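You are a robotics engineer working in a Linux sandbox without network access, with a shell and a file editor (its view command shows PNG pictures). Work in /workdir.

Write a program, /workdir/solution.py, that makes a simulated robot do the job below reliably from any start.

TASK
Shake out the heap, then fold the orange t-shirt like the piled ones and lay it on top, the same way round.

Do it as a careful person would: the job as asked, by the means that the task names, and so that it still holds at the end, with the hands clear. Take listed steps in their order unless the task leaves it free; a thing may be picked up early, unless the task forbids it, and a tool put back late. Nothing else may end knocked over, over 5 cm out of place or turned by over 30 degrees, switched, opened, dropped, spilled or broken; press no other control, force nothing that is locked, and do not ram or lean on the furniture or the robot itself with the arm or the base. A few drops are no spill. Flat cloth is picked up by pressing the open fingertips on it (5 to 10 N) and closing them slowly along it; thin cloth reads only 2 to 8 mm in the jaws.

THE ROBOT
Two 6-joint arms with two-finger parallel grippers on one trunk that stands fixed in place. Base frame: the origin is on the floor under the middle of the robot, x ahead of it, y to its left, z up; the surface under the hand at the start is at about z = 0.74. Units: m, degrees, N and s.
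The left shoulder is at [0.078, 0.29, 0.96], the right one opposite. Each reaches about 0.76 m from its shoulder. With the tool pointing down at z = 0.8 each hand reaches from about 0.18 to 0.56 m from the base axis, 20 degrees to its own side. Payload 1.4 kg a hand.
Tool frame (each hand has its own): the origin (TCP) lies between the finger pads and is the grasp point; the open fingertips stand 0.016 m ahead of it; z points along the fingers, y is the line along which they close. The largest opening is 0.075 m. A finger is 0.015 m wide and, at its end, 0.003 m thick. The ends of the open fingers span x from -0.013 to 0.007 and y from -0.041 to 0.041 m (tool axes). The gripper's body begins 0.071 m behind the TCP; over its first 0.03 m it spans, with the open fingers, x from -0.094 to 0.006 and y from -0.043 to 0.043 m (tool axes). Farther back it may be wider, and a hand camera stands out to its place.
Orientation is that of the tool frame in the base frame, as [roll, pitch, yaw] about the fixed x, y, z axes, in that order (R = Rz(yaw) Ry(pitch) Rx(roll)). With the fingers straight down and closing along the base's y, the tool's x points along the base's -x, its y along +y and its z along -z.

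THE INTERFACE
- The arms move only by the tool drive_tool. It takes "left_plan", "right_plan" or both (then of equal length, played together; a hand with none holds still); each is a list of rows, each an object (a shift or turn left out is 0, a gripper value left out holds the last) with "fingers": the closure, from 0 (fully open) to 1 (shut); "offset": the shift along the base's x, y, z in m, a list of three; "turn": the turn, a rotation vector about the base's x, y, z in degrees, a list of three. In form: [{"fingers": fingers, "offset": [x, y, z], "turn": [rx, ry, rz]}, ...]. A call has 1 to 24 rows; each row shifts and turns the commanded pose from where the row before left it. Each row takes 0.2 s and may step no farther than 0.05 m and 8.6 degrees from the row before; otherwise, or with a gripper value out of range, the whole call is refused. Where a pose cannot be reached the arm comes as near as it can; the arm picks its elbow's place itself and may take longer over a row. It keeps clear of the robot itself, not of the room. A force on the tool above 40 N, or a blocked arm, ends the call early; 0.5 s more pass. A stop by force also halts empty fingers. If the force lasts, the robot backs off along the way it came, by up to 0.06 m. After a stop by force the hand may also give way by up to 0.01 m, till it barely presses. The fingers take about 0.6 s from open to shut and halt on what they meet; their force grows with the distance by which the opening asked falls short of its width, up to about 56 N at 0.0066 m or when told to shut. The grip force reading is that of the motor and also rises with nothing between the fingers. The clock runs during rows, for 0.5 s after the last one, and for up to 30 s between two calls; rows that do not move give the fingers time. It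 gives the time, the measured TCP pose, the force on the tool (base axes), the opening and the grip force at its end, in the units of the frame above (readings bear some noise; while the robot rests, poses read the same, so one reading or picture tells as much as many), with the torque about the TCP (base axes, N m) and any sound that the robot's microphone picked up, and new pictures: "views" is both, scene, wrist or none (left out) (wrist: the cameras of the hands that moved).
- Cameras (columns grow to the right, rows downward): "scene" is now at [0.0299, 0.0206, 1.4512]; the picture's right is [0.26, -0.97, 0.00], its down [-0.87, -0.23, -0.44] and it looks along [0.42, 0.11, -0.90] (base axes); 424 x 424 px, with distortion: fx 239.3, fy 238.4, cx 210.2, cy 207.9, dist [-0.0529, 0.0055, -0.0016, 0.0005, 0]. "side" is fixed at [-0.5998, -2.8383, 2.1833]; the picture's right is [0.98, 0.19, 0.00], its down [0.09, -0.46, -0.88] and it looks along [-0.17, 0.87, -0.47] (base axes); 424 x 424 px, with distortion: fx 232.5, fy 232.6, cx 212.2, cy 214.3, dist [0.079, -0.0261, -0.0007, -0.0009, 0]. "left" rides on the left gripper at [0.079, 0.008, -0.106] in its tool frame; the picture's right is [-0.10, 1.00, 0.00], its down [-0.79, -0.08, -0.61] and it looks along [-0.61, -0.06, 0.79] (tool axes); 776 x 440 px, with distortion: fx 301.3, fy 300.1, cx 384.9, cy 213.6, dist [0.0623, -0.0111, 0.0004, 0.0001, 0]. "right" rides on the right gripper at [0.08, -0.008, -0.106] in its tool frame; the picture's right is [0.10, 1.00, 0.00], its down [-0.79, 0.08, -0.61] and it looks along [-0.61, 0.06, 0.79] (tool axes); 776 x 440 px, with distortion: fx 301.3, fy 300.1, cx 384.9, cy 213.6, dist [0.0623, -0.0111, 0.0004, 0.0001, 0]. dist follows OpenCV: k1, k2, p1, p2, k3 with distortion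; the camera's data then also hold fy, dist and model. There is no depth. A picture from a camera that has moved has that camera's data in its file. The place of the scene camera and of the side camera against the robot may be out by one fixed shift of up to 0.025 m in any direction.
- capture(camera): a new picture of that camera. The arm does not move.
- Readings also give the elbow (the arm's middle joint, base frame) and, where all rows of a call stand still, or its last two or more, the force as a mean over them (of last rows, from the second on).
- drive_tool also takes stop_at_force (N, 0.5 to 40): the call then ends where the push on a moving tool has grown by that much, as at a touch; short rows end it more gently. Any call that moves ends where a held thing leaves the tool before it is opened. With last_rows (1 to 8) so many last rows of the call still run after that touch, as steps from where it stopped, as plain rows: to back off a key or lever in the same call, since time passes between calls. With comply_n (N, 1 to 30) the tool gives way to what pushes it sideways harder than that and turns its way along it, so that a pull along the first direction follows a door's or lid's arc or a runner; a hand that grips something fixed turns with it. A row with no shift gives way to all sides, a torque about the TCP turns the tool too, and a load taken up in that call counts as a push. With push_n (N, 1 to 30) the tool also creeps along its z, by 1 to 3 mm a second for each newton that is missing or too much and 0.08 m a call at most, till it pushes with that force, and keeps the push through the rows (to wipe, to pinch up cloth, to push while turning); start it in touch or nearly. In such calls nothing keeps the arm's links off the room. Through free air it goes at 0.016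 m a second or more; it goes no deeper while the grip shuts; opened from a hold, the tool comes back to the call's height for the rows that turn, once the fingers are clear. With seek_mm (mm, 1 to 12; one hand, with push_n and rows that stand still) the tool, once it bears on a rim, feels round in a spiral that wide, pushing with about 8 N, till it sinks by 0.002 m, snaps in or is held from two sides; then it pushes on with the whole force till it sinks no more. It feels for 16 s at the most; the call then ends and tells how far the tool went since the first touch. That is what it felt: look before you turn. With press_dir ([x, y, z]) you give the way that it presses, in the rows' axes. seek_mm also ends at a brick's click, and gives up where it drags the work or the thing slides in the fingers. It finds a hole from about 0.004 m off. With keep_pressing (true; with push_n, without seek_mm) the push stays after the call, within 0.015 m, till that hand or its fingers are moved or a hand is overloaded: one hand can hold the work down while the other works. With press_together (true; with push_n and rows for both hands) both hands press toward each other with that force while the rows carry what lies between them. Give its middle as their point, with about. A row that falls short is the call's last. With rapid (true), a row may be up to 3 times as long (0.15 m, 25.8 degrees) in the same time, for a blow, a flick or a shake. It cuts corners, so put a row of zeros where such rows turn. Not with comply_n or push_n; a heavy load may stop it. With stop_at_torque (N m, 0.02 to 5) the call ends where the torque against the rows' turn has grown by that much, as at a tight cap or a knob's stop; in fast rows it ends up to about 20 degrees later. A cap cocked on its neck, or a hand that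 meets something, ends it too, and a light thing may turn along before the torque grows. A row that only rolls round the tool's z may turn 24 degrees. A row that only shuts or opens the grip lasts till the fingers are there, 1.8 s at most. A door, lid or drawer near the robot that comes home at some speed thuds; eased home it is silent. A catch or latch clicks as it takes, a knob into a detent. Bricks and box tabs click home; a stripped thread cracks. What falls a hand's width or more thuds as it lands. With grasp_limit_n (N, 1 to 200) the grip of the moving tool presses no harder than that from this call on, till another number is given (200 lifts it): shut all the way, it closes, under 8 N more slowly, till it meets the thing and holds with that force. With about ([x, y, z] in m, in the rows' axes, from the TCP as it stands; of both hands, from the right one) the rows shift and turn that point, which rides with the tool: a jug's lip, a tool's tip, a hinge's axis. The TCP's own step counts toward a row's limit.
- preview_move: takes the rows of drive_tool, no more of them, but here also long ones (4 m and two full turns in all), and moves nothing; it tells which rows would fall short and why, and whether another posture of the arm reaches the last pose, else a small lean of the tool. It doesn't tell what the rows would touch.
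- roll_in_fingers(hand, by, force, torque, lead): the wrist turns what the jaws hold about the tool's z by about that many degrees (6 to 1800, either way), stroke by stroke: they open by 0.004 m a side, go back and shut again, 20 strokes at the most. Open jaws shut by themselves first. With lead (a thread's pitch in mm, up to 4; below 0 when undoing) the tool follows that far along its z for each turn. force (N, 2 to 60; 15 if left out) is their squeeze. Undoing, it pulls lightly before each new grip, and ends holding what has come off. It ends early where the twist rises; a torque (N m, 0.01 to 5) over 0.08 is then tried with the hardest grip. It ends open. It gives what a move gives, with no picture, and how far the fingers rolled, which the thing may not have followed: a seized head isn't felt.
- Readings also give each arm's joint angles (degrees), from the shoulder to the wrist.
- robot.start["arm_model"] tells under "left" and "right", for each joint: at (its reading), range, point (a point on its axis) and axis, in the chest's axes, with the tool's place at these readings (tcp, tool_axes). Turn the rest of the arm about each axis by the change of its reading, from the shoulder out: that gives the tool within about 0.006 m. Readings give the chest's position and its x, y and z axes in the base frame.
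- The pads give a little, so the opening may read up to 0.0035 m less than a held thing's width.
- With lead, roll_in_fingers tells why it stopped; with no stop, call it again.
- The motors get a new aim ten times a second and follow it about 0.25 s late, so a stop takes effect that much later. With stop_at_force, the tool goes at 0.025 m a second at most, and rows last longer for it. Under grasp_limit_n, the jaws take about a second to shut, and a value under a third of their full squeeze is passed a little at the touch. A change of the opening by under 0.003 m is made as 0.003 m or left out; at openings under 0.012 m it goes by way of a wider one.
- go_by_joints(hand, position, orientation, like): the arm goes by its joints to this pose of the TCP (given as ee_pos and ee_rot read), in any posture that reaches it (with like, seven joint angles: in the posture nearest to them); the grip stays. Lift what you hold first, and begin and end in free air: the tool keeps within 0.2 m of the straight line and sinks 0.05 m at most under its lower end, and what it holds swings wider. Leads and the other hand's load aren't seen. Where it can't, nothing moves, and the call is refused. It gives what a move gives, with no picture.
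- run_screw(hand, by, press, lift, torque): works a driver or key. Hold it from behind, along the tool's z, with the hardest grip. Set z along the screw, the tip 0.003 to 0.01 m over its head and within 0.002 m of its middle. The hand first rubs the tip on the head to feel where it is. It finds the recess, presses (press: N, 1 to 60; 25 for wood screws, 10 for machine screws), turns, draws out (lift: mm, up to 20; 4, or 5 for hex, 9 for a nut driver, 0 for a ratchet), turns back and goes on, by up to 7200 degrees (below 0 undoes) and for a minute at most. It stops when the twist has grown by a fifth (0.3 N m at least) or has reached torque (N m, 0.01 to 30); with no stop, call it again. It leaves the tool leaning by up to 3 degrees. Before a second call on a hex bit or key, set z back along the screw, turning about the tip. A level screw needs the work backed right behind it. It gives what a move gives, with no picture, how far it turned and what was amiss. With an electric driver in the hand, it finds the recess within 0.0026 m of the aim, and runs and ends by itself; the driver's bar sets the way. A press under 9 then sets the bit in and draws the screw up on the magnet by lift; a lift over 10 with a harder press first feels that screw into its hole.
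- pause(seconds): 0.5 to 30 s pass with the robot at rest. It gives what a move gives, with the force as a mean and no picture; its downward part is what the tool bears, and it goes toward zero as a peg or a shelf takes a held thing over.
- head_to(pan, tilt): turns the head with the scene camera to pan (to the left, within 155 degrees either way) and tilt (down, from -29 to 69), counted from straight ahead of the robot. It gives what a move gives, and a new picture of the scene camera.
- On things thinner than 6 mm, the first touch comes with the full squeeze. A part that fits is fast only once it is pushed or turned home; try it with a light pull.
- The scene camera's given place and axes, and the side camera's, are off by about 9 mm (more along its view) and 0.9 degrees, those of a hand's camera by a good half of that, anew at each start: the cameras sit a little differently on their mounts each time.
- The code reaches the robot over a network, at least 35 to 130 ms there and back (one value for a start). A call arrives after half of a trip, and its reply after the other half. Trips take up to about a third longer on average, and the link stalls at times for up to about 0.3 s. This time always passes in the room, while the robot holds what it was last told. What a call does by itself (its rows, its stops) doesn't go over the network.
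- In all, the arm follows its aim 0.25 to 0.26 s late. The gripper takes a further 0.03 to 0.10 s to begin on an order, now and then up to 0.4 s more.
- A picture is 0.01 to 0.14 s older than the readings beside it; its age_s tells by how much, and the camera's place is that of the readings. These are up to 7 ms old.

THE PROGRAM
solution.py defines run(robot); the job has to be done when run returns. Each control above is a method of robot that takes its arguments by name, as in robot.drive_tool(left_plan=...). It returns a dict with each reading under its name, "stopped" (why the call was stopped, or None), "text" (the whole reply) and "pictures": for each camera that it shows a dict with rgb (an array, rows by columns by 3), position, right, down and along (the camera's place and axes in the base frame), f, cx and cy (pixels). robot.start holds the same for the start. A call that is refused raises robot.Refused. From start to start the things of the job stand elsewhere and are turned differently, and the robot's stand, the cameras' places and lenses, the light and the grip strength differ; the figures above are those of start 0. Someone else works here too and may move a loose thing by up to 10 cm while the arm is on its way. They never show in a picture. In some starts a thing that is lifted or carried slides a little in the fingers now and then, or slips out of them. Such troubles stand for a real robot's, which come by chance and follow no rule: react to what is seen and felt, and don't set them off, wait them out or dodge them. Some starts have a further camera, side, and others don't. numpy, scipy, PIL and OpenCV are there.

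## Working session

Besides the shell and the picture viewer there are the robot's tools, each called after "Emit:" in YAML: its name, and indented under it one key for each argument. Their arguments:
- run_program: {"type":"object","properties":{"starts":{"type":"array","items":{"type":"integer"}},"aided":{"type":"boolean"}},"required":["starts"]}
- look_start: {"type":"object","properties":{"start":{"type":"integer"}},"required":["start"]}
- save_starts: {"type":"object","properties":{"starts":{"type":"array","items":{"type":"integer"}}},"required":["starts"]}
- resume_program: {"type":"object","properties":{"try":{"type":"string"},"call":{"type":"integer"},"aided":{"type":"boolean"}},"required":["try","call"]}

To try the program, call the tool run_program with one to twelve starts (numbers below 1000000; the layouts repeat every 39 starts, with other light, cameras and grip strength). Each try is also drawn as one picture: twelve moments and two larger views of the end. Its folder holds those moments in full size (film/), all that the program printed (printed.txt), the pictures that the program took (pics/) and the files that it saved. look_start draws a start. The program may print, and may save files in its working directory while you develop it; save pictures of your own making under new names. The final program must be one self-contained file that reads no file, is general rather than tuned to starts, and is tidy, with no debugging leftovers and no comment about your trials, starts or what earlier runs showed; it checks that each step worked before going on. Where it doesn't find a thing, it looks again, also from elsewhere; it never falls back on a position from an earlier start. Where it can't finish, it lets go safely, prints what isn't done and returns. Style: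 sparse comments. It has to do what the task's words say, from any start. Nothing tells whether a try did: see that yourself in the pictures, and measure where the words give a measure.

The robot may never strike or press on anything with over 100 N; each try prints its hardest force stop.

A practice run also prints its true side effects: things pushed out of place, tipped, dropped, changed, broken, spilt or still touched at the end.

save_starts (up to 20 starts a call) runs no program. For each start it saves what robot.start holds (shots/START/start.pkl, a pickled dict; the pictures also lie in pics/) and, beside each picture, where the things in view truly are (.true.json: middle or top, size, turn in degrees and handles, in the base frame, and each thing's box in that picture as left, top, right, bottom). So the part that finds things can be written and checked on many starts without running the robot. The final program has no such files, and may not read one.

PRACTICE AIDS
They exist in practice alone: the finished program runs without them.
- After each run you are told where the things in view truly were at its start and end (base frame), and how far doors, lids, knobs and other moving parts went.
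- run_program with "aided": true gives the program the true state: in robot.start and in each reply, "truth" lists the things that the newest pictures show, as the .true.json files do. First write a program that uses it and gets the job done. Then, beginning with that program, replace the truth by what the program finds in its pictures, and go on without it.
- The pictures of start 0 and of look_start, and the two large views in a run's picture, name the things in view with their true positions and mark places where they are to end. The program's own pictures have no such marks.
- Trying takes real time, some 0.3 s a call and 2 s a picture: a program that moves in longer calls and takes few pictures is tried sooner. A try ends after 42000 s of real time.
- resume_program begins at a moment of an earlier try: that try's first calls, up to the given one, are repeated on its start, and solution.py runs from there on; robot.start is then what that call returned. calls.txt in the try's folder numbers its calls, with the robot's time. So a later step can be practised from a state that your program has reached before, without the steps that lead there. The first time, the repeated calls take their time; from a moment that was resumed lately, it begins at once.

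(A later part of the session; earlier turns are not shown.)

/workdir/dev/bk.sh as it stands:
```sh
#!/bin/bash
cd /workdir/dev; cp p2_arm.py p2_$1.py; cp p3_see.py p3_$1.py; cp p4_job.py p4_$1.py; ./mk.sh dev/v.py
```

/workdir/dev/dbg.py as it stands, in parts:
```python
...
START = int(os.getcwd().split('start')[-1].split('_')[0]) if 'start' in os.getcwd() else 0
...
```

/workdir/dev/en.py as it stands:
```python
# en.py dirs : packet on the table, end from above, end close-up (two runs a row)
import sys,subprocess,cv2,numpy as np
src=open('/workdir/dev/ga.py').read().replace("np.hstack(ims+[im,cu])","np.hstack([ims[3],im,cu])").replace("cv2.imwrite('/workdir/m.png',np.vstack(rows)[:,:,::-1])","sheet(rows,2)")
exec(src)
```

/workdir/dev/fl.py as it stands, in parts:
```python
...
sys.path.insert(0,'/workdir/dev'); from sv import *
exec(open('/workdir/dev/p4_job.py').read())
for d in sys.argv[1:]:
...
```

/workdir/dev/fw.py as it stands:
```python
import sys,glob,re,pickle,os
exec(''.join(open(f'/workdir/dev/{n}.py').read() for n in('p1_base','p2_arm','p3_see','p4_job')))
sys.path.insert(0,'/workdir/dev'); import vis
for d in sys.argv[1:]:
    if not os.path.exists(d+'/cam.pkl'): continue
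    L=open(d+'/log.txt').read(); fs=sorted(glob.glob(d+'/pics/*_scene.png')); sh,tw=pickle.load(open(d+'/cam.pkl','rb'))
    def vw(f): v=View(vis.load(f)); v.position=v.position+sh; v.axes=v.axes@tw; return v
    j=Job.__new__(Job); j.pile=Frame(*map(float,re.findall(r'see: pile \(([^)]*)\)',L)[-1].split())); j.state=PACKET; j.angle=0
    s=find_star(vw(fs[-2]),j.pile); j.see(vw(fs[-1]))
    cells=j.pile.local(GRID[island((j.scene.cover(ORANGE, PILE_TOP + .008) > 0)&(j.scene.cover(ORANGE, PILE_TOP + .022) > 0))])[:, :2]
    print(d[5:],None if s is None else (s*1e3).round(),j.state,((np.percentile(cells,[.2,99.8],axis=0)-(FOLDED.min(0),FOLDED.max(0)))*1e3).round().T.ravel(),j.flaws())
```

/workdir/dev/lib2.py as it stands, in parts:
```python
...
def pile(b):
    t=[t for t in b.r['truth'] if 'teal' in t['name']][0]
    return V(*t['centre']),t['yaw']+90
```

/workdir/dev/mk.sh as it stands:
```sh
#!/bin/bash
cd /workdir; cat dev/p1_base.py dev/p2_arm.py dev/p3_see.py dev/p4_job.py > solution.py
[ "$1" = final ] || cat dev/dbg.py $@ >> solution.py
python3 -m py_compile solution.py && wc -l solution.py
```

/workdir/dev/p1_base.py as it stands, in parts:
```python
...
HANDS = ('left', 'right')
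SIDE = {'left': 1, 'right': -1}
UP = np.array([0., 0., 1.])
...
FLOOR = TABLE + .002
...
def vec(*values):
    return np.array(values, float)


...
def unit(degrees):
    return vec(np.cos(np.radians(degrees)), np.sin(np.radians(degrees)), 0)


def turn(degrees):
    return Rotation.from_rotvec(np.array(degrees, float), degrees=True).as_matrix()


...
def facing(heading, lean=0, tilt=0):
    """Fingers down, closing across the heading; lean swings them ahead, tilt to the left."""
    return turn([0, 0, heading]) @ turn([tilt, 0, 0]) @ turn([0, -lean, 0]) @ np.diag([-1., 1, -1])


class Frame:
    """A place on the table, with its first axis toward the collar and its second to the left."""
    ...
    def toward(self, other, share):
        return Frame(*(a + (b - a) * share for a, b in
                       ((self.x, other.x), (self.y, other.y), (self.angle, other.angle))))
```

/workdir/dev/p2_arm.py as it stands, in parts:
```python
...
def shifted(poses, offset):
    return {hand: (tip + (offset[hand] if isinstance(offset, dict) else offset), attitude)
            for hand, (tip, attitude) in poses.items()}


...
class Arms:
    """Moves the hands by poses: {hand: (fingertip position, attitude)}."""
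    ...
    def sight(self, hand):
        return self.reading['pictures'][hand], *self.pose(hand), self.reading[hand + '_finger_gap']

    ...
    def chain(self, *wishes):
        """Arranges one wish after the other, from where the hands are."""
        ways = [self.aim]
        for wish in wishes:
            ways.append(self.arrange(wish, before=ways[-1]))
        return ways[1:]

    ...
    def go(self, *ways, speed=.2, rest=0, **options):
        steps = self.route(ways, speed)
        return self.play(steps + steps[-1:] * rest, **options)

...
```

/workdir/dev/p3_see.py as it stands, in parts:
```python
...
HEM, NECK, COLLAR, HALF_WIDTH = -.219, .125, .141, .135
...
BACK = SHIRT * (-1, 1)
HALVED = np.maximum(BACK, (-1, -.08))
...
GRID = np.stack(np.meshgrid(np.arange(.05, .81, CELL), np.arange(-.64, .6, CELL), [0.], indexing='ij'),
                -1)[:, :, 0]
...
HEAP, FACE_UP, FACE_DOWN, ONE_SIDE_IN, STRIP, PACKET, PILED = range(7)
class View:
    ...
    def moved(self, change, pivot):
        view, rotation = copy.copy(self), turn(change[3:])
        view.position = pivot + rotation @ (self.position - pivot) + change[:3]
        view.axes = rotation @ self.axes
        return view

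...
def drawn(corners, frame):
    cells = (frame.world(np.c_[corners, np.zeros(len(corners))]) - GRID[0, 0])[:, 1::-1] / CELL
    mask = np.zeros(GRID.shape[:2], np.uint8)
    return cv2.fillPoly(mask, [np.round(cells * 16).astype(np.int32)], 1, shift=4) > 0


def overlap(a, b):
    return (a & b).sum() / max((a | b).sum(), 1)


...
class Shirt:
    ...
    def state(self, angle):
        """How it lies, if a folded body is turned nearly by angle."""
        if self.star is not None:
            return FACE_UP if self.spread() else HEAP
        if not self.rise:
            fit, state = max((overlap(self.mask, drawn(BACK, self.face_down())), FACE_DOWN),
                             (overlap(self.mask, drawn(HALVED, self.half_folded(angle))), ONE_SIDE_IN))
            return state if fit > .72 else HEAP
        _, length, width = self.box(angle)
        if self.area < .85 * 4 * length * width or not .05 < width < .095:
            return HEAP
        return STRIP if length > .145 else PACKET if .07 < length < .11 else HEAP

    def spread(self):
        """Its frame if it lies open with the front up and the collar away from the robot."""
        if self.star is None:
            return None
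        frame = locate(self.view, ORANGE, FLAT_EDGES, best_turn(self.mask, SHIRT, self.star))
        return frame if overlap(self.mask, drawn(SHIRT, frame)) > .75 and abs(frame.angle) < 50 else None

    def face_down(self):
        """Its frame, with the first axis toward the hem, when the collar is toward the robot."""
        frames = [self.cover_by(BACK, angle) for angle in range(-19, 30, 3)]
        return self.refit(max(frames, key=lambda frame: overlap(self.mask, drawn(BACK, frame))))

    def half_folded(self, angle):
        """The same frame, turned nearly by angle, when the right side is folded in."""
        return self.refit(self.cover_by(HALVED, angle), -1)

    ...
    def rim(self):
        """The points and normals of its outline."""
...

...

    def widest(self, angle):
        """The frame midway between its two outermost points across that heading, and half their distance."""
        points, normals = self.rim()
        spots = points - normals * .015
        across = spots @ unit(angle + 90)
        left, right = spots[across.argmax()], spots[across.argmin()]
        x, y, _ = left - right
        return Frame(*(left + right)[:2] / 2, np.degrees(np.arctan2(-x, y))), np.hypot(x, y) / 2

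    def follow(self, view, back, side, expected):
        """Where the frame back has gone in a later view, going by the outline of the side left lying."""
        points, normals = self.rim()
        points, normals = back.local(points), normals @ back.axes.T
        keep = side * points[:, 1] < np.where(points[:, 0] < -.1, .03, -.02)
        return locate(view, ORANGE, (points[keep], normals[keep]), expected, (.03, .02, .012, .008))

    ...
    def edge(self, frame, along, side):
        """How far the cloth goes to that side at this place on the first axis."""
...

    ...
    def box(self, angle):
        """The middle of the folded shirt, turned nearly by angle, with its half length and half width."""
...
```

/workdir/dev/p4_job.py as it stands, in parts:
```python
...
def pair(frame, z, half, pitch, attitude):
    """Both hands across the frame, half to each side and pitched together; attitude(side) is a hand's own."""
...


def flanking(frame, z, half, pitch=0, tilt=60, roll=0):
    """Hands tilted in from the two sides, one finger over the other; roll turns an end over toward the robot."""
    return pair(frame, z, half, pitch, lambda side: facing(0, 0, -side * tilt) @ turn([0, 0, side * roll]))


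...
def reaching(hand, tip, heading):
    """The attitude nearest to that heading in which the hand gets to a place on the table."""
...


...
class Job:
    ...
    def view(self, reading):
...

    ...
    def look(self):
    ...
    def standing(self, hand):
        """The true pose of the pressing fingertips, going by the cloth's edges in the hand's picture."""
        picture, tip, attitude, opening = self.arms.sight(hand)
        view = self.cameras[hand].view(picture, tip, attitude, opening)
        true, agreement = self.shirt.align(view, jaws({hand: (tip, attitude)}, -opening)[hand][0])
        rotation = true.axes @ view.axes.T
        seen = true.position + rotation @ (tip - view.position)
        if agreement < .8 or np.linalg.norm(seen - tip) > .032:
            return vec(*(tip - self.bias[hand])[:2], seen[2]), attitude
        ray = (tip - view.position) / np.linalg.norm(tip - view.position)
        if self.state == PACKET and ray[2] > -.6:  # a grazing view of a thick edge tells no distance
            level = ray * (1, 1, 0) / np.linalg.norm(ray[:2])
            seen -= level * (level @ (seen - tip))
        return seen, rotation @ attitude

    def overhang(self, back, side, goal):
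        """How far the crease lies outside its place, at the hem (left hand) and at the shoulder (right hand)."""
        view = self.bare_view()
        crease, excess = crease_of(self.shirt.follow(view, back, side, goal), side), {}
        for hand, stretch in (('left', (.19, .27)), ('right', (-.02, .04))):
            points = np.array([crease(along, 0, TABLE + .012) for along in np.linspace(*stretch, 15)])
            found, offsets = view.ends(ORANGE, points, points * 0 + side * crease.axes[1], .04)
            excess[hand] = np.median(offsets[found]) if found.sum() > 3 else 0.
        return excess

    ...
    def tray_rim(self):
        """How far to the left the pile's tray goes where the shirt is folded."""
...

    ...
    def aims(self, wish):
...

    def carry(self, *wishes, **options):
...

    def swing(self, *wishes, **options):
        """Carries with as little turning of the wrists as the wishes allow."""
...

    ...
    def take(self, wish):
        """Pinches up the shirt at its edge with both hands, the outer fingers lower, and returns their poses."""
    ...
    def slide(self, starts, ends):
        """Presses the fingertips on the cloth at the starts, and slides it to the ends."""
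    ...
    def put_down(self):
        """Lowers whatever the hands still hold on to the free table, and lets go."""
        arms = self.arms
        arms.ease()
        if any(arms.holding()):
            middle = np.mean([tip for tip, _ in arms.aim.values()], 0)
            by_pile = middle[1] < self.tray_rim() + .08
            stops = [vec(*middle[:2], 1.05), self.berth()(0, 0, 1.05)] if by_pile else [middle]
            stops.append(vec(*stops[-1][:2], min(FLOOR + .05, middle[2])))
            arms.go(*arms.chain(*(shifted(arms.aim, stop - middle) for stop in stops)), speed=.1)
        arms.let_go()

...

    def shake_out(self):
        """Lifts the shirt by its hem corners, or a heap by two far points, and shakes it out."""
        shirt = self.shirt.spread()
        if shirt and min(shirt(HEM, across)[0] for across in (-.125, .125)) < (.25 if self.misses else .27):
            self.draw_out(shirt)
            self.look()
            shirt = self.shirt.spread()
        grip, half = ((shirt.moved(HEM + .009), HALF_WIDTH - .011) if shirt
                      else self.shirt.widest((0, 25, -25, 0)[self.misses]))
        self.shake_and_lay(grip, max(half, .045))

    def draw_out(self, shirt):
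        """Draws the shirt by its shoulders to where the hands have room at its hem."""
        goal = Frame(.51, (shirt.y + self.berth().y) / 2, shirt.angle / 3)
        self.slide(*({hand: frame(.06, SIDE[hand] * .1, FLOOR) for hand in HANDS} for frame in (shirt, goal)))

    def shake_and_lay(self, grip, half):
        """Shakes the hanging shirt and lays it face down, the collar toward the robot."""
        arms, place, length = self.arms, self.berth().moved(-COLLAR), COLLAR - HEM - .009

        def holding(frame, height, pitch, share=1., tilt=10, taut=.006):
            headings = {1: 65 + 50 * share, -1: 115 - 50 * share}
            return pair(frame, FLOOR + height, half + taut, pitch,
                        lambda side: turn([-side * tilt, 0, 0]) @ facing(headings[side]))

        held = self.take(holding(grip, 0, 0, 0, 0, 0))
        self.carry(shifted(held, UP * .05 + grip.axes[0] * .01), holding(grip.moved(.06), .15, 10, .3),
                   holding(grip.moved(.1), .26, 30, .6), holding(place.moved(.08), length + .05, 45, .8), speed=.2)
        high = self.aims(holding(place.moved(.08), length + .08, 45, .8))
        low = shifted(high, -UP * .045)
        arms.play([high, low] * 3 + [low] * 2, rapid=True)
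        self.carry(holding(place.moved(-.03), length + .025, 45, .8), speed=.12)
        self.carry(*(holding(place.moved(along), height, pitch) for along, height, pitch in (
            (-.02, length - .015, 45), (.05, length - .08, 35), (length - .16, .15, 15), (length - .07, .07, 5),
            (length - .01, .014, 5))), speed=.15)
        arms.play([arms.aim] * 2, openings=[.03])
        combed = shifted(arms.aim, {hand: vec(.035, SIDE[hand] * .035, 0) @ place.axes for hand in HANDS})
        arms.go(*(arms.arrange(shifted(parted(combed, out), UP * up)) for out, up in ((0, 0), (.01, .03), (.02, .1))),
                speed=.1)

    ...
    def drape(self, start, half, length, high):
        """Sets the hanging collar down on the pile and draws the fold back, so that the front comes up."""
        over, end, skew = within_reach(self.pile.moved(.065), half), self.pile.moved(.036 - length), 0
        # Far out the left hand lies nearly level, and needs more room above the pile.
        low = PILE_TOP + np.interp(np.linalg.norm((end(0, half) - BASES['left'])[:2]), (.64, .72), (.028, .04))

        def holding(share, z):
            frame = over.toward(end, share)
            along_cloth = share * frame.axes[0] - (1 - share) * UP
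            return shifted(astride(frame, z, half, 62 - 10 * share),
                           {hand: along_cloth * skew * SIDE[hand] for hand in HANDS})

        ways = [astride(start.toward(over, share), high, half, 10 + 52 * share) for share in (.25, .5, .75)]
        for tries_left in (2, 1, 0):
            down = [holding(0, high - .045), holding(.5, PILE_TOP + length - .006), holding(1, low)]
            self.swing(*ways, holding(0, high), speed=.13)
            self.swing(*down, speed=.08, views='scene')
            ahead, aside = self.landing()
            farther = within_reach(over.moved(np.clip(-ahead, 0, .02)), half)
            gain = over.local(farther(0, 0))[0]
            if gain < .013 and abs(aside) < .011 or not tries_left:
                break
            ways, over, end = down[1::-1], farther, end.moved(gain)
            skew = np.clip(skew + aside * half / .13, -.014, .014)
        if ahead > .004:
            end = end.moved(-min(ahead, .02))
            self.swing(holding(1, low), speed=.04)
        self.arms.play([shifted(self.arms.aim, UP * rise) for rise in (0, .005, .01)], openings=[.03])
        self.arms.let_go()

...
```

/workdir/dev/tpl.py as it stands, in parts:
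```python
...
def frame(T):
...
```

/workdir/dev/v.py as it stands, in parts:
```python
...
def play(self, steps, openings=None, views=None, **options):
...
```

```bash
cd /workdir; python3 - <<'E'
p='dev/p3_see.py'; s=open(p).read()
old=s[s.index("        if not self.rise:\n            fit, state"):s.index("        _, length, width = self.box(angle)")]
s=s.replace(old,"""        if not self.rise:
            back = self.face_down()
            if self.edge(back, .16, 1) - self.edge(back, .16, -1) > .22:
                return FACE_DOWN if overlap(self.mask, drawn(BACK, back)) > .72 else HEAP
            return ONE_SIDE_IN if overlap(self.mask, drawn(HALVED, self.half_folded(angle))) > .72 else HEAP
""")
old=s[s.index("    def widest(self, angle):"):s.index("    def follow(self")]
s=s.replace(old,'''    def corners(self, bearing):
        """The frame midway between two grips that lie far out at that bearing to each side, and half their distance."""
        points, normals = self.rim()
        spots = (points - normals * .012)[::2]
        ahead, across, _ = np.moveaxis(spots[:, None] - spots, -1, 0)
        beyond = np.abs(spots[:, 0] - spots[:, 0].clip(.27, .62))
        left, right = (spots @ unit(side * bearing) - 5 * beyond for side in (1, -1))
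        score = left[:, None] + right - (np.abs(ahead) > .45 * across) - (across < .08) - (across > .28)
        left, right = spots[list(np.unravel_index(score.argmax(), score.shape))]
        x, y, _ = left - right
        return Frame(*(left + right)[:2] / 2, np.degrees(np.arctan2(-x, y))), max(np.hypot(x, y) / 2, .045)

''')
open(p,'w').write(s)

p='dev/p4_job.py'; s=open(p).read()
old=s[s.index("        if agreement < .8 or np.linalg.norm(seen - tip) > .032:"):s.index("    def overhang(")]
s=s.replace(old,'''        sure = agreement >= .8 and np.linalg.norm(seen - tip) <= .032
        if self.state == PACKET:
            ray = (tip - view.position) / np.linalg.norm(tip - view.position)
            if ray[2] > -.6:  # a grazing view of a thick edge tells no distance
                level = ray * (1, 1, 0) / np.linalg.norm(ray[:2])
                seen -= level * (level @ (seen - tip))
            sure &= np.linalg.norm((seen - tip)[:2]) < .015
        return (seen, rotation @ attitude) if sure else (vec(*(tip - self.bias[hand])[:2], seen[2]), attitude)

''')
old=s[s.index("            by_pile = middle[1]"):s.index("            arms.go(*arms.chain(*(shifted(arms.aim, stop - middle)")]
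s=s.replace(old,'''            stops = [vec(*middle[:2], min(FLOOR + .05, middle[2]))]
            if middle[2] > .95 or middle[1] < self.tray_rim() + .08:
                berth, high = self.berth(), max(middle[2], 1.05)
                stops = [vec(*middle[:2], high), berth(-.07, 0, high), berth(.14, 0, FLOOR + .05)]
''')
old=s[s.index("    def shake_out(self):"):s.index("        arms.play([high, low] * 3")]
s=s.replace(old,'''    def shake_out(self):
        """Lifts the shirt by its hem corners, or a heap by two corners of its outline, and shakes it out."""
        self.draw_out()
        shirt = self.shirt.spread()
        if shirt:
            grip, half = shirt.moved(HEM + .009), HALF_WIDTH - .011
            held, lifted = self.take(by_corners(grip, 0, half, 0, 0, 0)), grip.moved(.1)
        else:
            grip, half = self.shirt.corners((50, 50, 130, 90)[self.misses])
            tips = {hand: grip(0, side * half, FLOOR) for hand, side in SIDE.items()}
            held, lifted = self.take({h: (tip, reaching(h, tip, 0)) for h, tip in tips.items()}), self.berth()
        half += .006
        self.shake_and_lay(half, shifted(held, UP * .05 + grip.axes[0] * .01),
                           by_corners(grip.toward(lifted, .6), .15, half, 10, .3), by_corners(lifted, .26, half, 30, .6))

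    def draw_out(self):
        """Draws the shirt away from the trunk if the hands have no room at its near edge."""
        shirt, middle = self.shirt.spread(), GRID[self.shirt.mask].mean(0)
        if shirt and min(shirt(HEM, across)[0] for across in (-.125, .125)) < (.25 if self.misses else .27):
            start, half = shirt.moved(.06), .1
            goal = Frame(.51, (shirt.y + self.berth().y) / 2, shirt.angle / 3).moved(.06)
        elif not shirt and middle[0] < .32:
            (start, half), goal = self.shirt.corners(50), self.berth().moved(.1)
        else:
            return
        self.slide(*({hand: frame(0, SIDE[hand] * half, FLOOR) for hand in HANDS} for frame in (start, goal)))
        self.look()

    def shake_and_lay(self, half, *lift):
        """Lifts the held shirt, shakes it and lays it face down, the collar toward the robot."""
        arms, place, length = self.arms, self.berth().moved(-COLLAR), COLLAR - HEM - .009

        def holding(along, height, pitch=45, spread=.8):
            return by_corners(place.moved(along), height, half, pitch, spread)

        self.carry(*lift, holding(.08, length + .05), speed=.2)
        high = self.aims(holding(.08, length + .08))
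        low = shifted(high, -UP * .045)
''')
s=s.replace("self.carry(holding(place.moved(-.03), length + .025, 45, .8), speed=.12)","self.carry(holding(-.03, length + .025), speed=.12)")
s=s.replace("self.carry(*(holding(place.moved(along), height, pitch) for along","self.carry(*(holding(along, height, pitch, 1) for along")
s=s.replace('''def flanking(''','''def by_corners(frame, height, half, pitch, spread, tilt=10):
    """Hands at two corners of an edge; spread turns their jaws from inward (0) to outward (1)."""
    return pair(frame, FLOOR + height, half, pitch,
                lambda side: turn([-side * tilt, 0, 0]) @ facing(90 + side * (50 * spread - 25)))


def flanking(''')
s=s.replace("self.swing(*down, speed=.08, views='scene')","self.swing(*down, speed=.08, views='both')")
open(p,'w').write(s)
E
grep -n "look=look" dev/dry.py | cut -c1-80; python3 dev/dry.py 0 3 7 13 | cut -c1-300; awk 'length>120{print FILENAME": "FNR}' dev/p[1-4]_{base,arm,see,job}.py 2>/dev/null; diff <(sed -n '/def shake_out/,/def smooth/p' dev/p4_054.py) <(sed -n '/def shake_out/,/def smooth/p' dev/p4_job.py) | head -5
```

```text
52:    j.look=look; j.overhang=lambda *a:dict(left=0,right=0); Q=[vec(.015,0),ve
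0 t 179 {}
3 t 194 {}
7 t 195 {}
13 t 197 {}
dev/p4_job.py: 268
2c2,3
<         """Lifts the shirt by its hem corners, or a heap by two far points, and shakes it out."""
---
>         """Lifts the shirt by its hem corners, or a heap by two corners of its outline, and shakes it out."""
>         self.draw_out()
```

```bash
cd /workdir; python3 - <<'E'
p='dev/p4_job.py'; s=open(p).read()
s=s.replace('''        self.shake_and_lay(half, shifted(held, UP * .05 + grip.axes[0] * .01),
                           by_corners(grip.toward(lifted, .6), .15, half, 10, .3), by_corners(lifted, .26, half, 30, .6))
''','''        self.shake_and_lay(half, shifted(held, UP * .05 + grip.axes[0] * .01),
                           by_corners(grip.toward(lifted, .6), .15, half, 10, .3),
                           by_corners(lifted, .26, half, 30, .6))
''')
open(p,'w').write(s)
E
cat > dev/v.py <<'E'
FAULT = {59: ('shake_out', 2, 'left')}.get(START)
play0 = Arms.play; SEEN = []
def play(self, steps, openings=None, views=None, **options):
    names = [f.name for f in traceback.extract_stack()]
    if FAULT and FAULT[0] in names and 'carry' in names and len(steps) > 4:
        SEEN.append(1)
        if len(SEEN) == FAULT[1]:
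            n = len(steps) // 2; play0(self, steps[:n]); h = FAULT[2]; print('fault', FAULT)
            play0(self, [{h: self.aim[h]}] * 4, openings=[.04]); play0(self, [{h: self.aim[h]}] * 2, openings=[0])
            steps = steps[n:]
    return play0(self, steps, openings, views, **options)
Arms.play = play
if START == 60:
    fol0 = Job.following; DONE = []
    def following(self, step):
        if not DONE: DONE.append(1); self.state = HEAP; print('fault heap')
        return fol0(self, step)
    Job.following = following
land1 = Job.landing; NL = [0]
def landing(self):
    NL[0] += 1; r = self.arms.reading
    pickle.dump(dict(sights={h: self.arms.sight(h) for h in HANDS}, shifts={h: self.cameras[h].shift for h in HANDS}, pile=(self.pile.x, self.pile.y, self.pile.angle), truth=r.get('truth'), bias=self.bias), open('land%d.pkl' % NL[0], 'wb'))
    return land1(self)
Job.landing = landing
E
dev/bk.sh 058
```

```text
1406 solution.py
```

Emit:
run_program:
  starts: [42,45,52,56,62,63,64,69,70,49,59,60]
  aided: true

```text
start 42: the program ran to its end; ended at 270 s after 109 calls; force stops 0; side effects: none; picture: runs/058_start42/film.png
truly, at the start (base frame, m): orange baby t-shirt middle [0.411, 0.136, 0.742], its own corners (two of the hem, then the upper outer ends) [[0.251, 0.295, 0.742], [0.212, 0.029, 0.744], [0.468, -0.084, 0.743], [0.528, 0.33, 0.743]], the middle of its top edge [0.571, 0.112, 0.742], 100% lying open; folded teal t-shirt middle [0.327, -0.293, 0.794], turned -93.0 degrees; folded blue t-shirt middle [0.33, -0.294, 0.774], turned -92.0 degrees; folded cream t-shirt middle [0.327, -0.298, 0.754], turned -93.0 degrees; clothes tray middle [0.328, -0.293, 0.746], turned -93.0 degrees
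truly, at the end (base frame, m): orange baby t-shirt middle [0.325, -0.291, 0.818], its own corners (two of the hem, then the upper outer ends) [[0.379, -0.259, 0.808], [0.4, -0.33, 0.82], [0.358, -0.278, 0.832], [0.337, -0.293, 0.809]], the middle of its top edge [0.411, -0.291, 0.806], 29% lying open; folded teal t-shirt middle [0.327, -0.293, 0.794], turned -93.0 degrees; folded blue t-shirt middle [0.33, -0.294, 0.774], turned -92.0 degrees; folded cream t-shirt middle [0.327, -0.298, 0.754], turned -93.0 degrees; clothes tray middle [0.328, -0.293, 0.746], turned -93.0 degrees
Not done: an edge of the shirt is 4.2 cm off the pile's
END c [-2.  2.] top 0.841 neck [84.  6.]

start 45: the program ran to its end; ended at 274 s after 108 calls; force stops 0; side effects: none; picture: runs/058_start45/film.png
truly, at the start (base frame, m): orange baby t-shirt middle [0.439, 0.16, 0.742], its own corners (two of the hem, then the upper outer ends) [[0.285, 0.325, 0.742], [0.236, 0.06, 0.744], [0.488, -0.062, 0.743], [0.563, 0.349, 0.743]], the middle of its top edge [0.598, 0.131, 0.742], 100% lying open; folded teal t-shirt middle [0.344, -0.264, 0.794], turned -90.0 degrees; folded blue t-shirt middle [0.348, -0.263, 0.774], turned -90.0 degrees; folded cream t-shirt middle [0.344, -0.267, 0.754], turned -91.0 degrees; clothes tray middle [0.345, -0.263, 0.746], turned -90.0 degrees
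truly, at the end (base frame, m): orange baby t-shirt middle [0.348, -0.257, 0.819], its own corners (two of the hem, then the upper outer ends) [[0.407, -0.236, 0.812], [0.407, -0.302, 0.808], [0.384, -0.244, 0.829], [0.366, -0.252, 0.81]], the middle of its top edge [0.436, -0.267, 0.798], 29% lying open; folded teal t-shirt middle [0.344, -0.264, 0.794], turned -90.0 degrees; folded blue t-shirt middle [0.348, -0.263, 0.774], turned -90.0 degrees; folded cream t-shirt middle [0.344, -0.267, 0.754], turned -91.0 degrees; clothes tray middle [0.345, -0.263, 0.746], turned -90.0 degrees
END c [4. 7.] top 0.84 neck [92. -3.]

start 52: the program ran to its end; ended at 253 s after 103 calls; force stops 0; side effects: none; picture: runs/058_start52/film.png
truly, at the start (base frame, m): orange baby t-shirt middle [0.373, 0.141, 0.742], its own corners (two of the hem, then the upper outer ends) [[0.214, 0.301, 0.742], [0.173, 0.035, 0.744], [0.429, -0.079, 0.743], [0.492, 0.334, 0.743]], the middle of its top edge [0.533, 0.116, 0.742], 100% lying open; folded teal t-shirt middle [0.324, -0.296, 0.794], turned -63.0 degrees; folded blue t-shirt middle [0.325, -0.292, 0.774], turned -62.0 degrees; folded cream t-shirt middle [0.325, -0.295, 0.754], turned -64.0 degrees; clothes tray middle [0.325, -0.295, 0.746], turned -63.0 degrees
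truly, at the end (base frame, m): orange baby t-shirt middle [0.294, -0.298, 0.816], its own corners (two of the hem, then the upper outer ends) [[0.344, -0.252, 0.815], [0.373, -0.277, 0.807], [0.309, -0.249, 0.823], [0.3, -0.294, 0.81]], the middle of its top edge [0.377, -0.268, 0.806], 28% lying open; folded teal t-shirt middle [0.324, -0.296, 0.794], turned -63.0 degrees; folded blue t-shirt middle [0.325, -0.292, 0.774], turned -62.0 degrees; folded cream t-shirt middle [0.324, -0.295, 0.754], turned -64.0 degrees; clothes tray middle [0.324, -0.295, 0.746], turned -63.0 degrees
Not done: an edge of the shirt is 2.7 cm off the pile's
END c [-28.  12.] top 0.836 neck [60.  1.]

start 56: the program ran to its end; ended at 275 s after 106 calls; force stops 0; side effects: none; picture: runs/058_start56/film.png
truly, at the start (base frame, m): orange baby t-shirt middle [0.426, 0.028, 0.742], its own corners (two of the hem, then the upper outer ends) [[0.237, 0.154, 0.742], [0.25, -0.115, 0.744], [0.523, -0.176, 0.743], [0.503, 0.241, 0.743]], the middle of its top edge [0.586, 0.036, 0.742], 100% lying open; folded teal t-shirt middle [0.325, -0.377, 0.794], turned -72.0 degrees; folded blue t-shirt middle [0.328, -0.37, 0.774], turned -72.0 degrees; folded cream t-shirt middle [0.326, -0.374, 0.754], turned -73.0 degrees; clothes tray middle [0.325, -0.376, 0.746], turned -72.0 degrees
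truly, at the end (base frame, m): orange baby t-shirt middle [0.305, -0.363, 0.819], its own corners (two of the hem, then the upper outer ends) [[0.316, -0.312, 0.806], [0.373, -0.399, 0.815], [0.33, -0.317, 0.825], [0.326, -0.354, 0.817]], the middle of its top edge [0.401, -0.327, 0.805], 30% lying open; folded teal t-shirt middle [0.325, -0.377, 0.794], turned -72.0 degrees; folded blue t-shirt middle [0.327, -0.37, 0.774], turned -72.0 degrees; folded cream t-shirt middle [0.326, -0.374, 0.754], turned -73.0 degrees; clothes tray middle [0.325, -0.376, 0.746], turned -72.0 degrees
Not done: an edge of the shirt is 3.2 cm off the pile's
END c [-15.  19.] top 0.841 neck [88. 24.]

start 62: the program ran to its end; ended at 274 s after 107 calls; force stops 0; side effects: none; picture: runs/058_start62/film.png
truly, at the start (base frame, m): orange baby t-shirt middle [0.384, 0.219, 0.742], its own corners (two of the hem, then the upper outer ends) [[0.174, 0.303, 0.742], [0.243, 0.043, 0.744], [0.522, 0.039, 0.743], [0.416, 0.443, 0.743]], the middle of its top edge [0.54, 0.26, 0.742], 100% lying open; folded teal t-shirt middle [0.296, -0.242, 0.794], turned -81.0 degrees; folded blue t-shirt middle [0.3, -0.235, 0.774], turned -80.0 degrees; folded cream t-shirt middle [0.298, -0.239, 0.754], turned -81.0 degrees; clothes tray middle [0.296, -0.241, 0.746], turned -81.0 degrees
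truly, at the end (base frame, m): orange baby t-shirt middle [0.279, -0.24, 0.818], its own corners (two of the hem, then the upper outer ends) [[0.318, -0.198, 0.809], [0.344, -0.284, 0.808], [0.326, -0.222, 0.805], [0.275, -0.218, 0.812]], the middle of its top edge [0.375, -0.22, 0.806], 31% lying open; folded teal t-shirt middle [0.295, -0.242, 0.794], turned -81.0 degrees; folded blue t-shirt middle [0.3, -0.235, 0.774], turned -80.0 degrees; folded cream t-shirt middle [0.298, -0.239, 0.754], turned -81.0 degrees; clothes tray middle [0.296, -0.241, 0.746], turned -81.0 degrees
END c [-15.   4.] top 0.842 neck [82.  9.]

start 63: the program ran to its end; ended at 265 s after 105 calls; force stops 0; side effects: none; picture: runs/058_start63/film.png
truly, at the start (base frame, m): orange baby t-shirt middle [0.389, 0.066, 0.742], its own corners (two of the hem, then the upper outer ends) [[0.256, 0.249, 0.742], [0.175, -0.008, 0.744], [0.41, -0.16, 0.743], [0.536, 0.239, 0.743]], the middle of its top edge [0.543, 0.018, 0.742], 100% lying open; folded teal t-shirt middle [0.335, -0.4, 0.794], turned -80.0 degrees; folded blue t-shirt middle [0.339, -0.393, 0.774], turned -79.0 degrees; folded cream t-shirt middle [0.337, -0.396, 0.754], turned -81.0 degrees; clothes tray middle [0.336, -0.399, 0.746], turned -80.0 degrees
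truly, at the end (base frame, m): orange baby t-shirt middle [0.316, -0.393, 0.817], its own corners (two of the hem, then the upper outer ends) [[0.362, -0.379, 0.816], [0.383, -0.405, 0.811], [0.346, -0.383, 0.818], [0.322, -0.385, 0.813]], the middle of its top edge [0.411, -0.378, 0.81], 29% lying open; folded teal t-shirt middle [0.335, -0.4, 0.794], turned -80.0 degrees; folded blue t-shirt middle [0.339, -0.393, 0.774], turned -79.0 degrees; folded cream t-shirt middle [0.337, -0.396, 0.754], turned -81.0 degrees; clothes tray middle [0.336, -0.399, 0.746], turned -80.0 degrees
END c [-17.  10.] top 0.838 neck [79.  8.]

start 64: the program ran to its end; ended at 278 s after 108 calls; force stops 0; side effects: none; picture: runs/058_start64/film.png
truly, at the start (base frame, m): orange baby t-shirt middle [0.438, 0.084, 0.742], its own corners (two of the hem, then the upper outer ends) [[0.223, 0.156, 0.742], [0.307, -0.1, 0.744], [0.587, -0.087, 0.743], [0.457, 0.31, 0.743]], the middle of its top edge [0.591, 0.134, 0.742], 100% lying open; folded teal t-shirt middle [0.314, -0.289, 0.794], turned -89.0 degrees; folded blue t-shirt middle [0.32, -0.287, 0.774], turned -88.0 degrees; folded cream t-shirt middle [0.316, -0.291, 0.754], turned -90.0 degrees; clothes tray middle [0.315, -0.288, 0.746], turned -89.0 degrees
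truly, at the end (base frame, m): orange baby t-shirt middle [0.3, -0.286, 0.818], its own corners (two of the hem, then the upper outer ends) [[0.351, -0.281, 0.822], [0.359, -0.314, 0.811], [0.324, -0.276, 0.829], [0.332, -0.272, 0.824]], the middle of its top edge [0.386, -0.293, 0.806], 29% lying open; folded teal t-shirt middle [0.314, -0.289, 0.794], turned -89.0 degrees; folded blue t-shirt middle [0.32, -0.287, 0.774], turned -88.0 degrees; folded cream t-shirt middle [0.316, -0.291, 0.754], turned -90.0 degrees; clothes tray middle [0.315, -0.288, 0.746], turned -89.0 degrees
END c [-14.   3.] top 0.843 neck [72. -5.]

start 69: the program ran to its end; ended at 258 s after 105 calls; force stops 0; side effects: none; picture: runs/058_start69/film.png
truly, at the start (base frame, m): orange baby t-shirt middle [0.396, 0.023, 0.742], its own corners (two of the hem, then the upper outer ends) [[0.25, 0.196, 0.742], [0.188, -0.066, 0.744], [0.434, -0.2, 0.743], [0.53, 0.206, 0.743]], the middle of its top edge [0.553, -0.014, 0.742], 100% lying open; folded teal t-shirt middle [0.285, -0.333, 0.794], turned -87.0 degrees; folded blue t-shirt middle [0.29, -0.33, 0.774], turned -86.0 degrees; folded cream t-shirt middle [0.287, -0.334, 0.754], turned -88.0 degrees; clothes tray middle [0.286, -0.333, 0.746], turned -87.0 degrees
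truly, at the end (base frame, m): orange baby t-shirt middle [0.263, -0.322, 0.818], its own corners (two of the hem, then the upper outer ends) [[0.31, -0.312, 0.811], [0.31, -0.361, 0.81], [0.293, -0.305, 0.826], [0.279, -0.286, 0.814]], the middle of its top edge [0.368, -0.313, 0.806], 31% lying open; folded teal t-shirt middle [0.285, -0.333, 0.794], turned -87.0 degrees; folded blue t-shirt middle [0.29, -0.33, 0.774], turned -86.0 degrees; folded cream t-shirt middle [0.287, -0.334, 0.754], turned -88.0 degrees; clothes tray middle [0.286, -0.333, 0.746], turned -87.0 degrees
END c [-21.  12.] top 0.838 neck [84. 16.]

start 70: the program ran to its end; ended at 305 s after 121 calls; force stops 1, the hardest at 40 N; side effects: none; picture: runs/058_start70/film.png
truly, at the start (base frame, m): orange baby t-shirt middle [0.448, 0.187, 0.742], its own corners (two of the hem, then the upper outer ends) [[0.231, 0.25, 0.742], [0.325, -0.002, 0.744], [0.603, 0.022, 0.743], [0.457, 0.414, 0.743]], the middle of its top edge [0.599, 0.244, 0.742], 100% lying open; folded teal t-shirt middle [0.344, -0.212, 0.794], turned -79.0 degrees; folded blue t-shirt middle [0.348, -0.205, 0.774], turned -78.0 degrees; folded cream t-shirt middle [0.346, -0.209, 0.754], turned -79.0 degrees; clothes tray middle [0.345, -0.211, 0.746], turned -79.0 degrees
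truly, at the end (base frame, m): orange baby t-shirt middle [0.327, -0.21, 0.817], its own corners (two of the hem, then the upper outer ends) [[0.357, -0.178, 0.809], [0.388, -0.278, 0.811], [0.364, -0.2, 0.819], [0.334, -0.212, 0.809]], the middle of its top edge [0.43, -0.181, 0.805], 33% lying open; folded teal t-shirt middle [0.344, -0.212, 0.794], turned -79.0 degrees; folded blue t-shirt middle [0.348, -0.205, 0.774], turned -78.0 degrees; folded cream t-shirt middle [0.346, -0.209, 0.754], turned -79.0 degrees
!! 70 fold_hem>gather stopped in row 2 (left hand): 
Missed the fingers got no hold of the hem
END c [-16.   5.] top 0.844 neck [90. 14.]

start 49: the program ran to its end; ended at 303 s after 121 calls; force stops 0; side effects: none; picture: runs/058_start49/film.png
truly, at the start (base frame, m): orange baby t-shirt middle [0.402, 0.195, 0.742], its own corners (two of the hem, then the upper outer ends) [[0.199, 0.295, 0.742], [0.248, 0.03, 0.744], [0.526, 0.005, 0.743], [0.451, 0.416, 0.743]], the middle of its top edge [0.561, 0.224, 0.742], 100% lying open; folded teal t-shirt middle [0.368, -0.249, 0.794], turned -89.0 degrees; folded blue t-shirt middle [0.373, -0.247, 0.774], turned -89.0 degrees; folded cream t-shirt middle [0.369, -0.251, 0.754], turned -90.0 degrees; clothes tray middle [0.369, -0.248, 0.746], turned -89.0 degrees
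truly, at the end (base frame, m): orange baby t-shirt middle [0.363, -0.246, 0.818], its own corners (two of the hem, then the upper outer ends) [[0.412, -0.221, 0.809], [0.402, -0.274, 0.811], [0.413, -0.245, 0.805], [0.379, -0.242, 0.81]], the middle of its top edge [0.461, -0.236, 0.802], 30% lying open; folded teal t-shirt middle [0.368, -0.249, 0.794], turned -89.0 degrees; folded blue t-shirt middle [0.373, -0.247, 0.774], turned -89.0 degrees; folded cream t-shirt middle [0.369, -0.251, 0.754], turned -90.0 degrees; clothes tray middle [0.369, -0.248, 0.746], turned -89.0 degrees
Missed the fingers got no hold of the fold
END c [-5.  3.] top 0.837 neck [93. 11.]

start 59: the program ran to its end; ended at 212 s after 84 calls; force stops 0; side effects: none; picture: runs/058_start59/film.png
truly, at the start (base frame, m): orange baby t-shirt middle [0.421, 0.1, 0.742], its own corners (two of the hem, then the upper outer ends) [[0.256, 0.254, 0.742], [0.226, -0.013, 0.744], [0.485, -0.118, 0.743], [0.532, 0.298, 0.743]], the middle of its top edge [0.581, 0.082, 0.742], 100% lying open; folded teal t-shirt middle [0.381, -0.333, 0.794], turned -94.0 degrees; folded blue t-shirt middle [0.384, -0.334, 0.774], turned -94.0 degrees; folded cream t-shirt middle [0.381, -0.338, 0.754], turned -95.0 degrees; clothes tray middle [0.382, -0.332, 0.746], turned -94.0 degrees
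truly, at the end (base frame, m): orange baby t-shirt middle [0.496, 0.08, 0.744], its own corners (two of the hem, then the upper outer ends) [[0.579, 0.234, 0.759], [0.405, 0.269, 0.742], [0.296, 0.018, 0.746], [0.565, -0.048, 0.754]], the middle of its top edge [0.496, -0.067, 0.745], 85% lying open; folded teal t-shirt middle [0.381, -0.333, 0.794], turned -94.0 degrees; folded blue t-shirt middle [0.384, -0.334, 0.774], turned -94.0 degrees; folded cream t-shirt middle [0.381, -0.338, 0.754], turned -95.0 degrees; clothes tray middle [0.382, -0.332, 0.746], turned -94.0 degrees
fault ('shake_out', 2, 'left')
Failed the shirt slipped out of the fingers
!! 57 shake_out>carry>carry left hand out of reach, approa
!! 58 shake_out>carry>carry left hand out of reach, approa
!! 59 shake_out>carry>carry left hand out of reach, approa
!! 61 shake_out left hand out of reach, approa
Failed the step 'shake out' does not work
Not done: the shirt is not folded and on the pile (the step 'shake out' does not work)

start 60: the program ran to its end; ended at 308 s after 121 calls; force stops 0; side effects: none; picture: runs/058_start60/film.png
truly, at the start (base frame, m): orange baby t-shirt middle [0.433, 0.066, 0.742], its own corners (two of the hem, then the upper outer ends) [[0.226, 0.157, 0.742], [0.286, -0.106, 0.744], [0.565, -0.118, 0.743], [0.473, 0.289, 0.743]], the middle of its top edge [0.59, 0.102, 0.742], 100% lying open; folded teal t-shirt middle [0.357, -0.358, 0.794], turned -100.0 degrees; folded blue t-shirt middle [0.36, -0.365, 0.774], turned -100.0 degrees; folded cream t-shirt middle [0.356, -0.368, 0.754], turned -101.0 degrees; clothes tray middle [0.358, -0.358, 0.746], turned -100.0 degrees
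truly, at the end (base frame, m): orange baby t-shirt middle [0.356, -0.342, 0.817], its own corners (two of the hem, then the upper outer ends) [[0.413, -0.34, 0.817], [0.4, -0.404, 0.815], [0.379, -0.366, 0.809], [0.39, -0.286, 0.812]], the middle of its top edge [0.448, -0.366, 0.803], 31% lying open; folded teal t-shirt middle [0.357, -0.358, 0.794], turned -100.0 degrees; folded blue t-shirt middle [0.36, -0.365, 0.774], turned -100.0 degrees; folded cream t-shirt middle [0.356, -0.368, 0.754], turned -101.0 degrees; clothes tray middle [0.358, -0.358, 0.746], turned -100.0 degrees
fault heap
END c [-4. 16.] top 0.839 neck [91.  8.]
```

```bash
cd /workdir; python3 dev/hg.py runs/058_*; python3 dev/fw.py runs/058_* | cut -c1-90; grep -B5 -A3 "!!" runs/058_start70/log.txt | grep -v " T c" | sed 's/fold_hem>straddle>set_down>//' | cut -c1-420; python3 dev/en.py runs/058_start{42,45,52,56,62,63,64,69,70,49,60}
```

```text
run      len  tip-edge tip-neck | hang | first drape: tips neck diff | end neck fold len  hem
058/42   176    31  133 |  142 |  -50   68  119 |   89  -82  171   62  [-13.  14.] (0.33 -0.29 -3) ['0.0088', '0.0070']
058/45   175    29  134 |  145 |  -55   80  135 |   93  -67  160   64  [-11.  31.] (0.34 -0.26 0) ['0.0067', '0.0063']
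058/49   180    29  136 |  149 |  -56   78  135 |   95  -76  171   40  [-13.  28.] (0.37 -0.25 1) ['0.0078', '0.0066']
058/52   175    31  123 |  137 |  -55   62  118 |   63  -99  162   46  [0. 0.] (0.32 -0.30 27) ['0.0080', '0.0078']
058/56   179    26  140 |  166 |  -61   90  151 |   93  -87  181   28  [0. 0.] (0.33 -0.38 18) ['0.0068', '0.0068']
058/60   174    28  134 |  153 |  -53   92  146 |   93  -79  172   52  [4. 7.] (0.36 -0.36 -10) ['0.0081', '0.0081']
058/62   181    29  137 |  155 |  -62   84  146 |   85  -89  174   35  [0. 0.] (0.30 -0.24 9) ['0.0078', '0.0067']
058/63   180    26  137 |  154 |  -57   84  142 |   84  -88  172   38  [0. 0.] (0.34 -0.40 10) ['0.0074', '0.0078']
058/64   181    28  138 |  154 |  -58   71  129 |   73  -89  162   40  [0. 0.] (0.31 -0.29 1) ['0.0077', '0.0070']
058/69   186    27  145 |  163 |  -62   86  148 |   87  -95  182   25  [0. 0.] (0.28 -0.33 3) ['0.0070', '0.0066']
058/70   188    26  144 |  156 |  -63   78  142 |   92  -92  184   25  [-7. 15.] (0.34 -0.21 11) ['0.0084', '0.0070']
058_start42 [-24.   3.] 6 [  2. -41.  10.   3.] ["an edge of the shirt is 4.1 cm off the p
058_start45 [-20.   8.] 6 [11. -4.  3.  9.] []
058_start49 [-22.   5.] 6 [ 4. -1. -3. 14.] []
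058_start52 [-57.  11.] 6 [-22. -26.  15.   9.] ["an edge of the shirt is 2.6 cm off the p
058_start56 [-31.  22.] 6 [-12.  -4.  32.  30.] ["an edge of the shirt is 3.2 cm off the p
058_start60 [-24.  15.] 6 [  3. -20.  14.  13.] []
058_start62 [-35.   8.] 6 [-11.  -7.   2.   9.] []
058_start63 [-38.  12.] 6 [-16. -13.  17.  14.] []
058_start64 [-40.   9.] 6 [-12. -15.   0.   4.] []
058_start69 [-35.  22.] 6 [-19.  -5.  20.  17.] []
058_start70 [-29.  10.] 6 [-20.  -5.   6.   9.] []
       stand left off [-11.   0.   2.] rot(tool) [-0.6  0.2 -0.9] slope -49.0 agree 1.00 at [0.591 0.182] cpu 0.1
       stand right off [-13. -10. -11.] rot(tool) [ 1.6 -6.2  4.6] slope 49.6 agree 1.00 at [0.602 0.081] cpu 0.1
068 fold_hem>straddle>grounded   t=186/2108 | l [0.602 0.181 0.762] e[ 3 -1 13] F[2 0 2] g0.0497 | r [0.615 0.09  0.775] e[ 7  2 19] F[1 0 2] g0.0500
069 fold_hem>wedge               t=187/2127 | l [0.607 0.176 0.762] e[ 6 17 11] F[2 6 3] g0.0497 | r [0.622 0.1   0.776] e[ 15 -11  22] F[ 1 -4  4] g0.0504
070 fold_hem>gather              t=188/2141 | l [0.605 0.17  0.76 ] e[ 4 21 25] F[2 2 0] g0.0444 | r [0.621 0.102 0.774] e[ 17 -19  38] F[ 2  0 -1] g0.0403
   !! ['stopped in row 2 (left hand): the force on the tool passed its limit at 40 N (the readings are from after the stop); the commanded pose is now the measured one'] [([-120.2, 4.6, -162.4], [-3.3, 74.1, 0.0, 55.8, 23.3, 34.1, 26.0]), ([118.7, 9.7, 158.8], [24.6, 83.4, 0.0, 38.9, 2.3, 56.4, 58.1])]
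   MISSED the fingers got no hold of the hem
071 ease                         t=189/2158 | l [0.605 0.171 0.76 ] e[-1  1 -7] F[ 5  1 -2] g0.0444 | r [0.621 0.101 0.774] e[ 0 -1 -8] F[12  4 -4] g0.0403
072 let_go                       t=190/2182 | l [0.604 0.171 0.76 ] e[-1  1 -8] F[ 2  0 -2] g0.0297 | r [0.62  0.1   0.773] e[-1 -2 -9] F[ 5  2 -2] g0.0304
```

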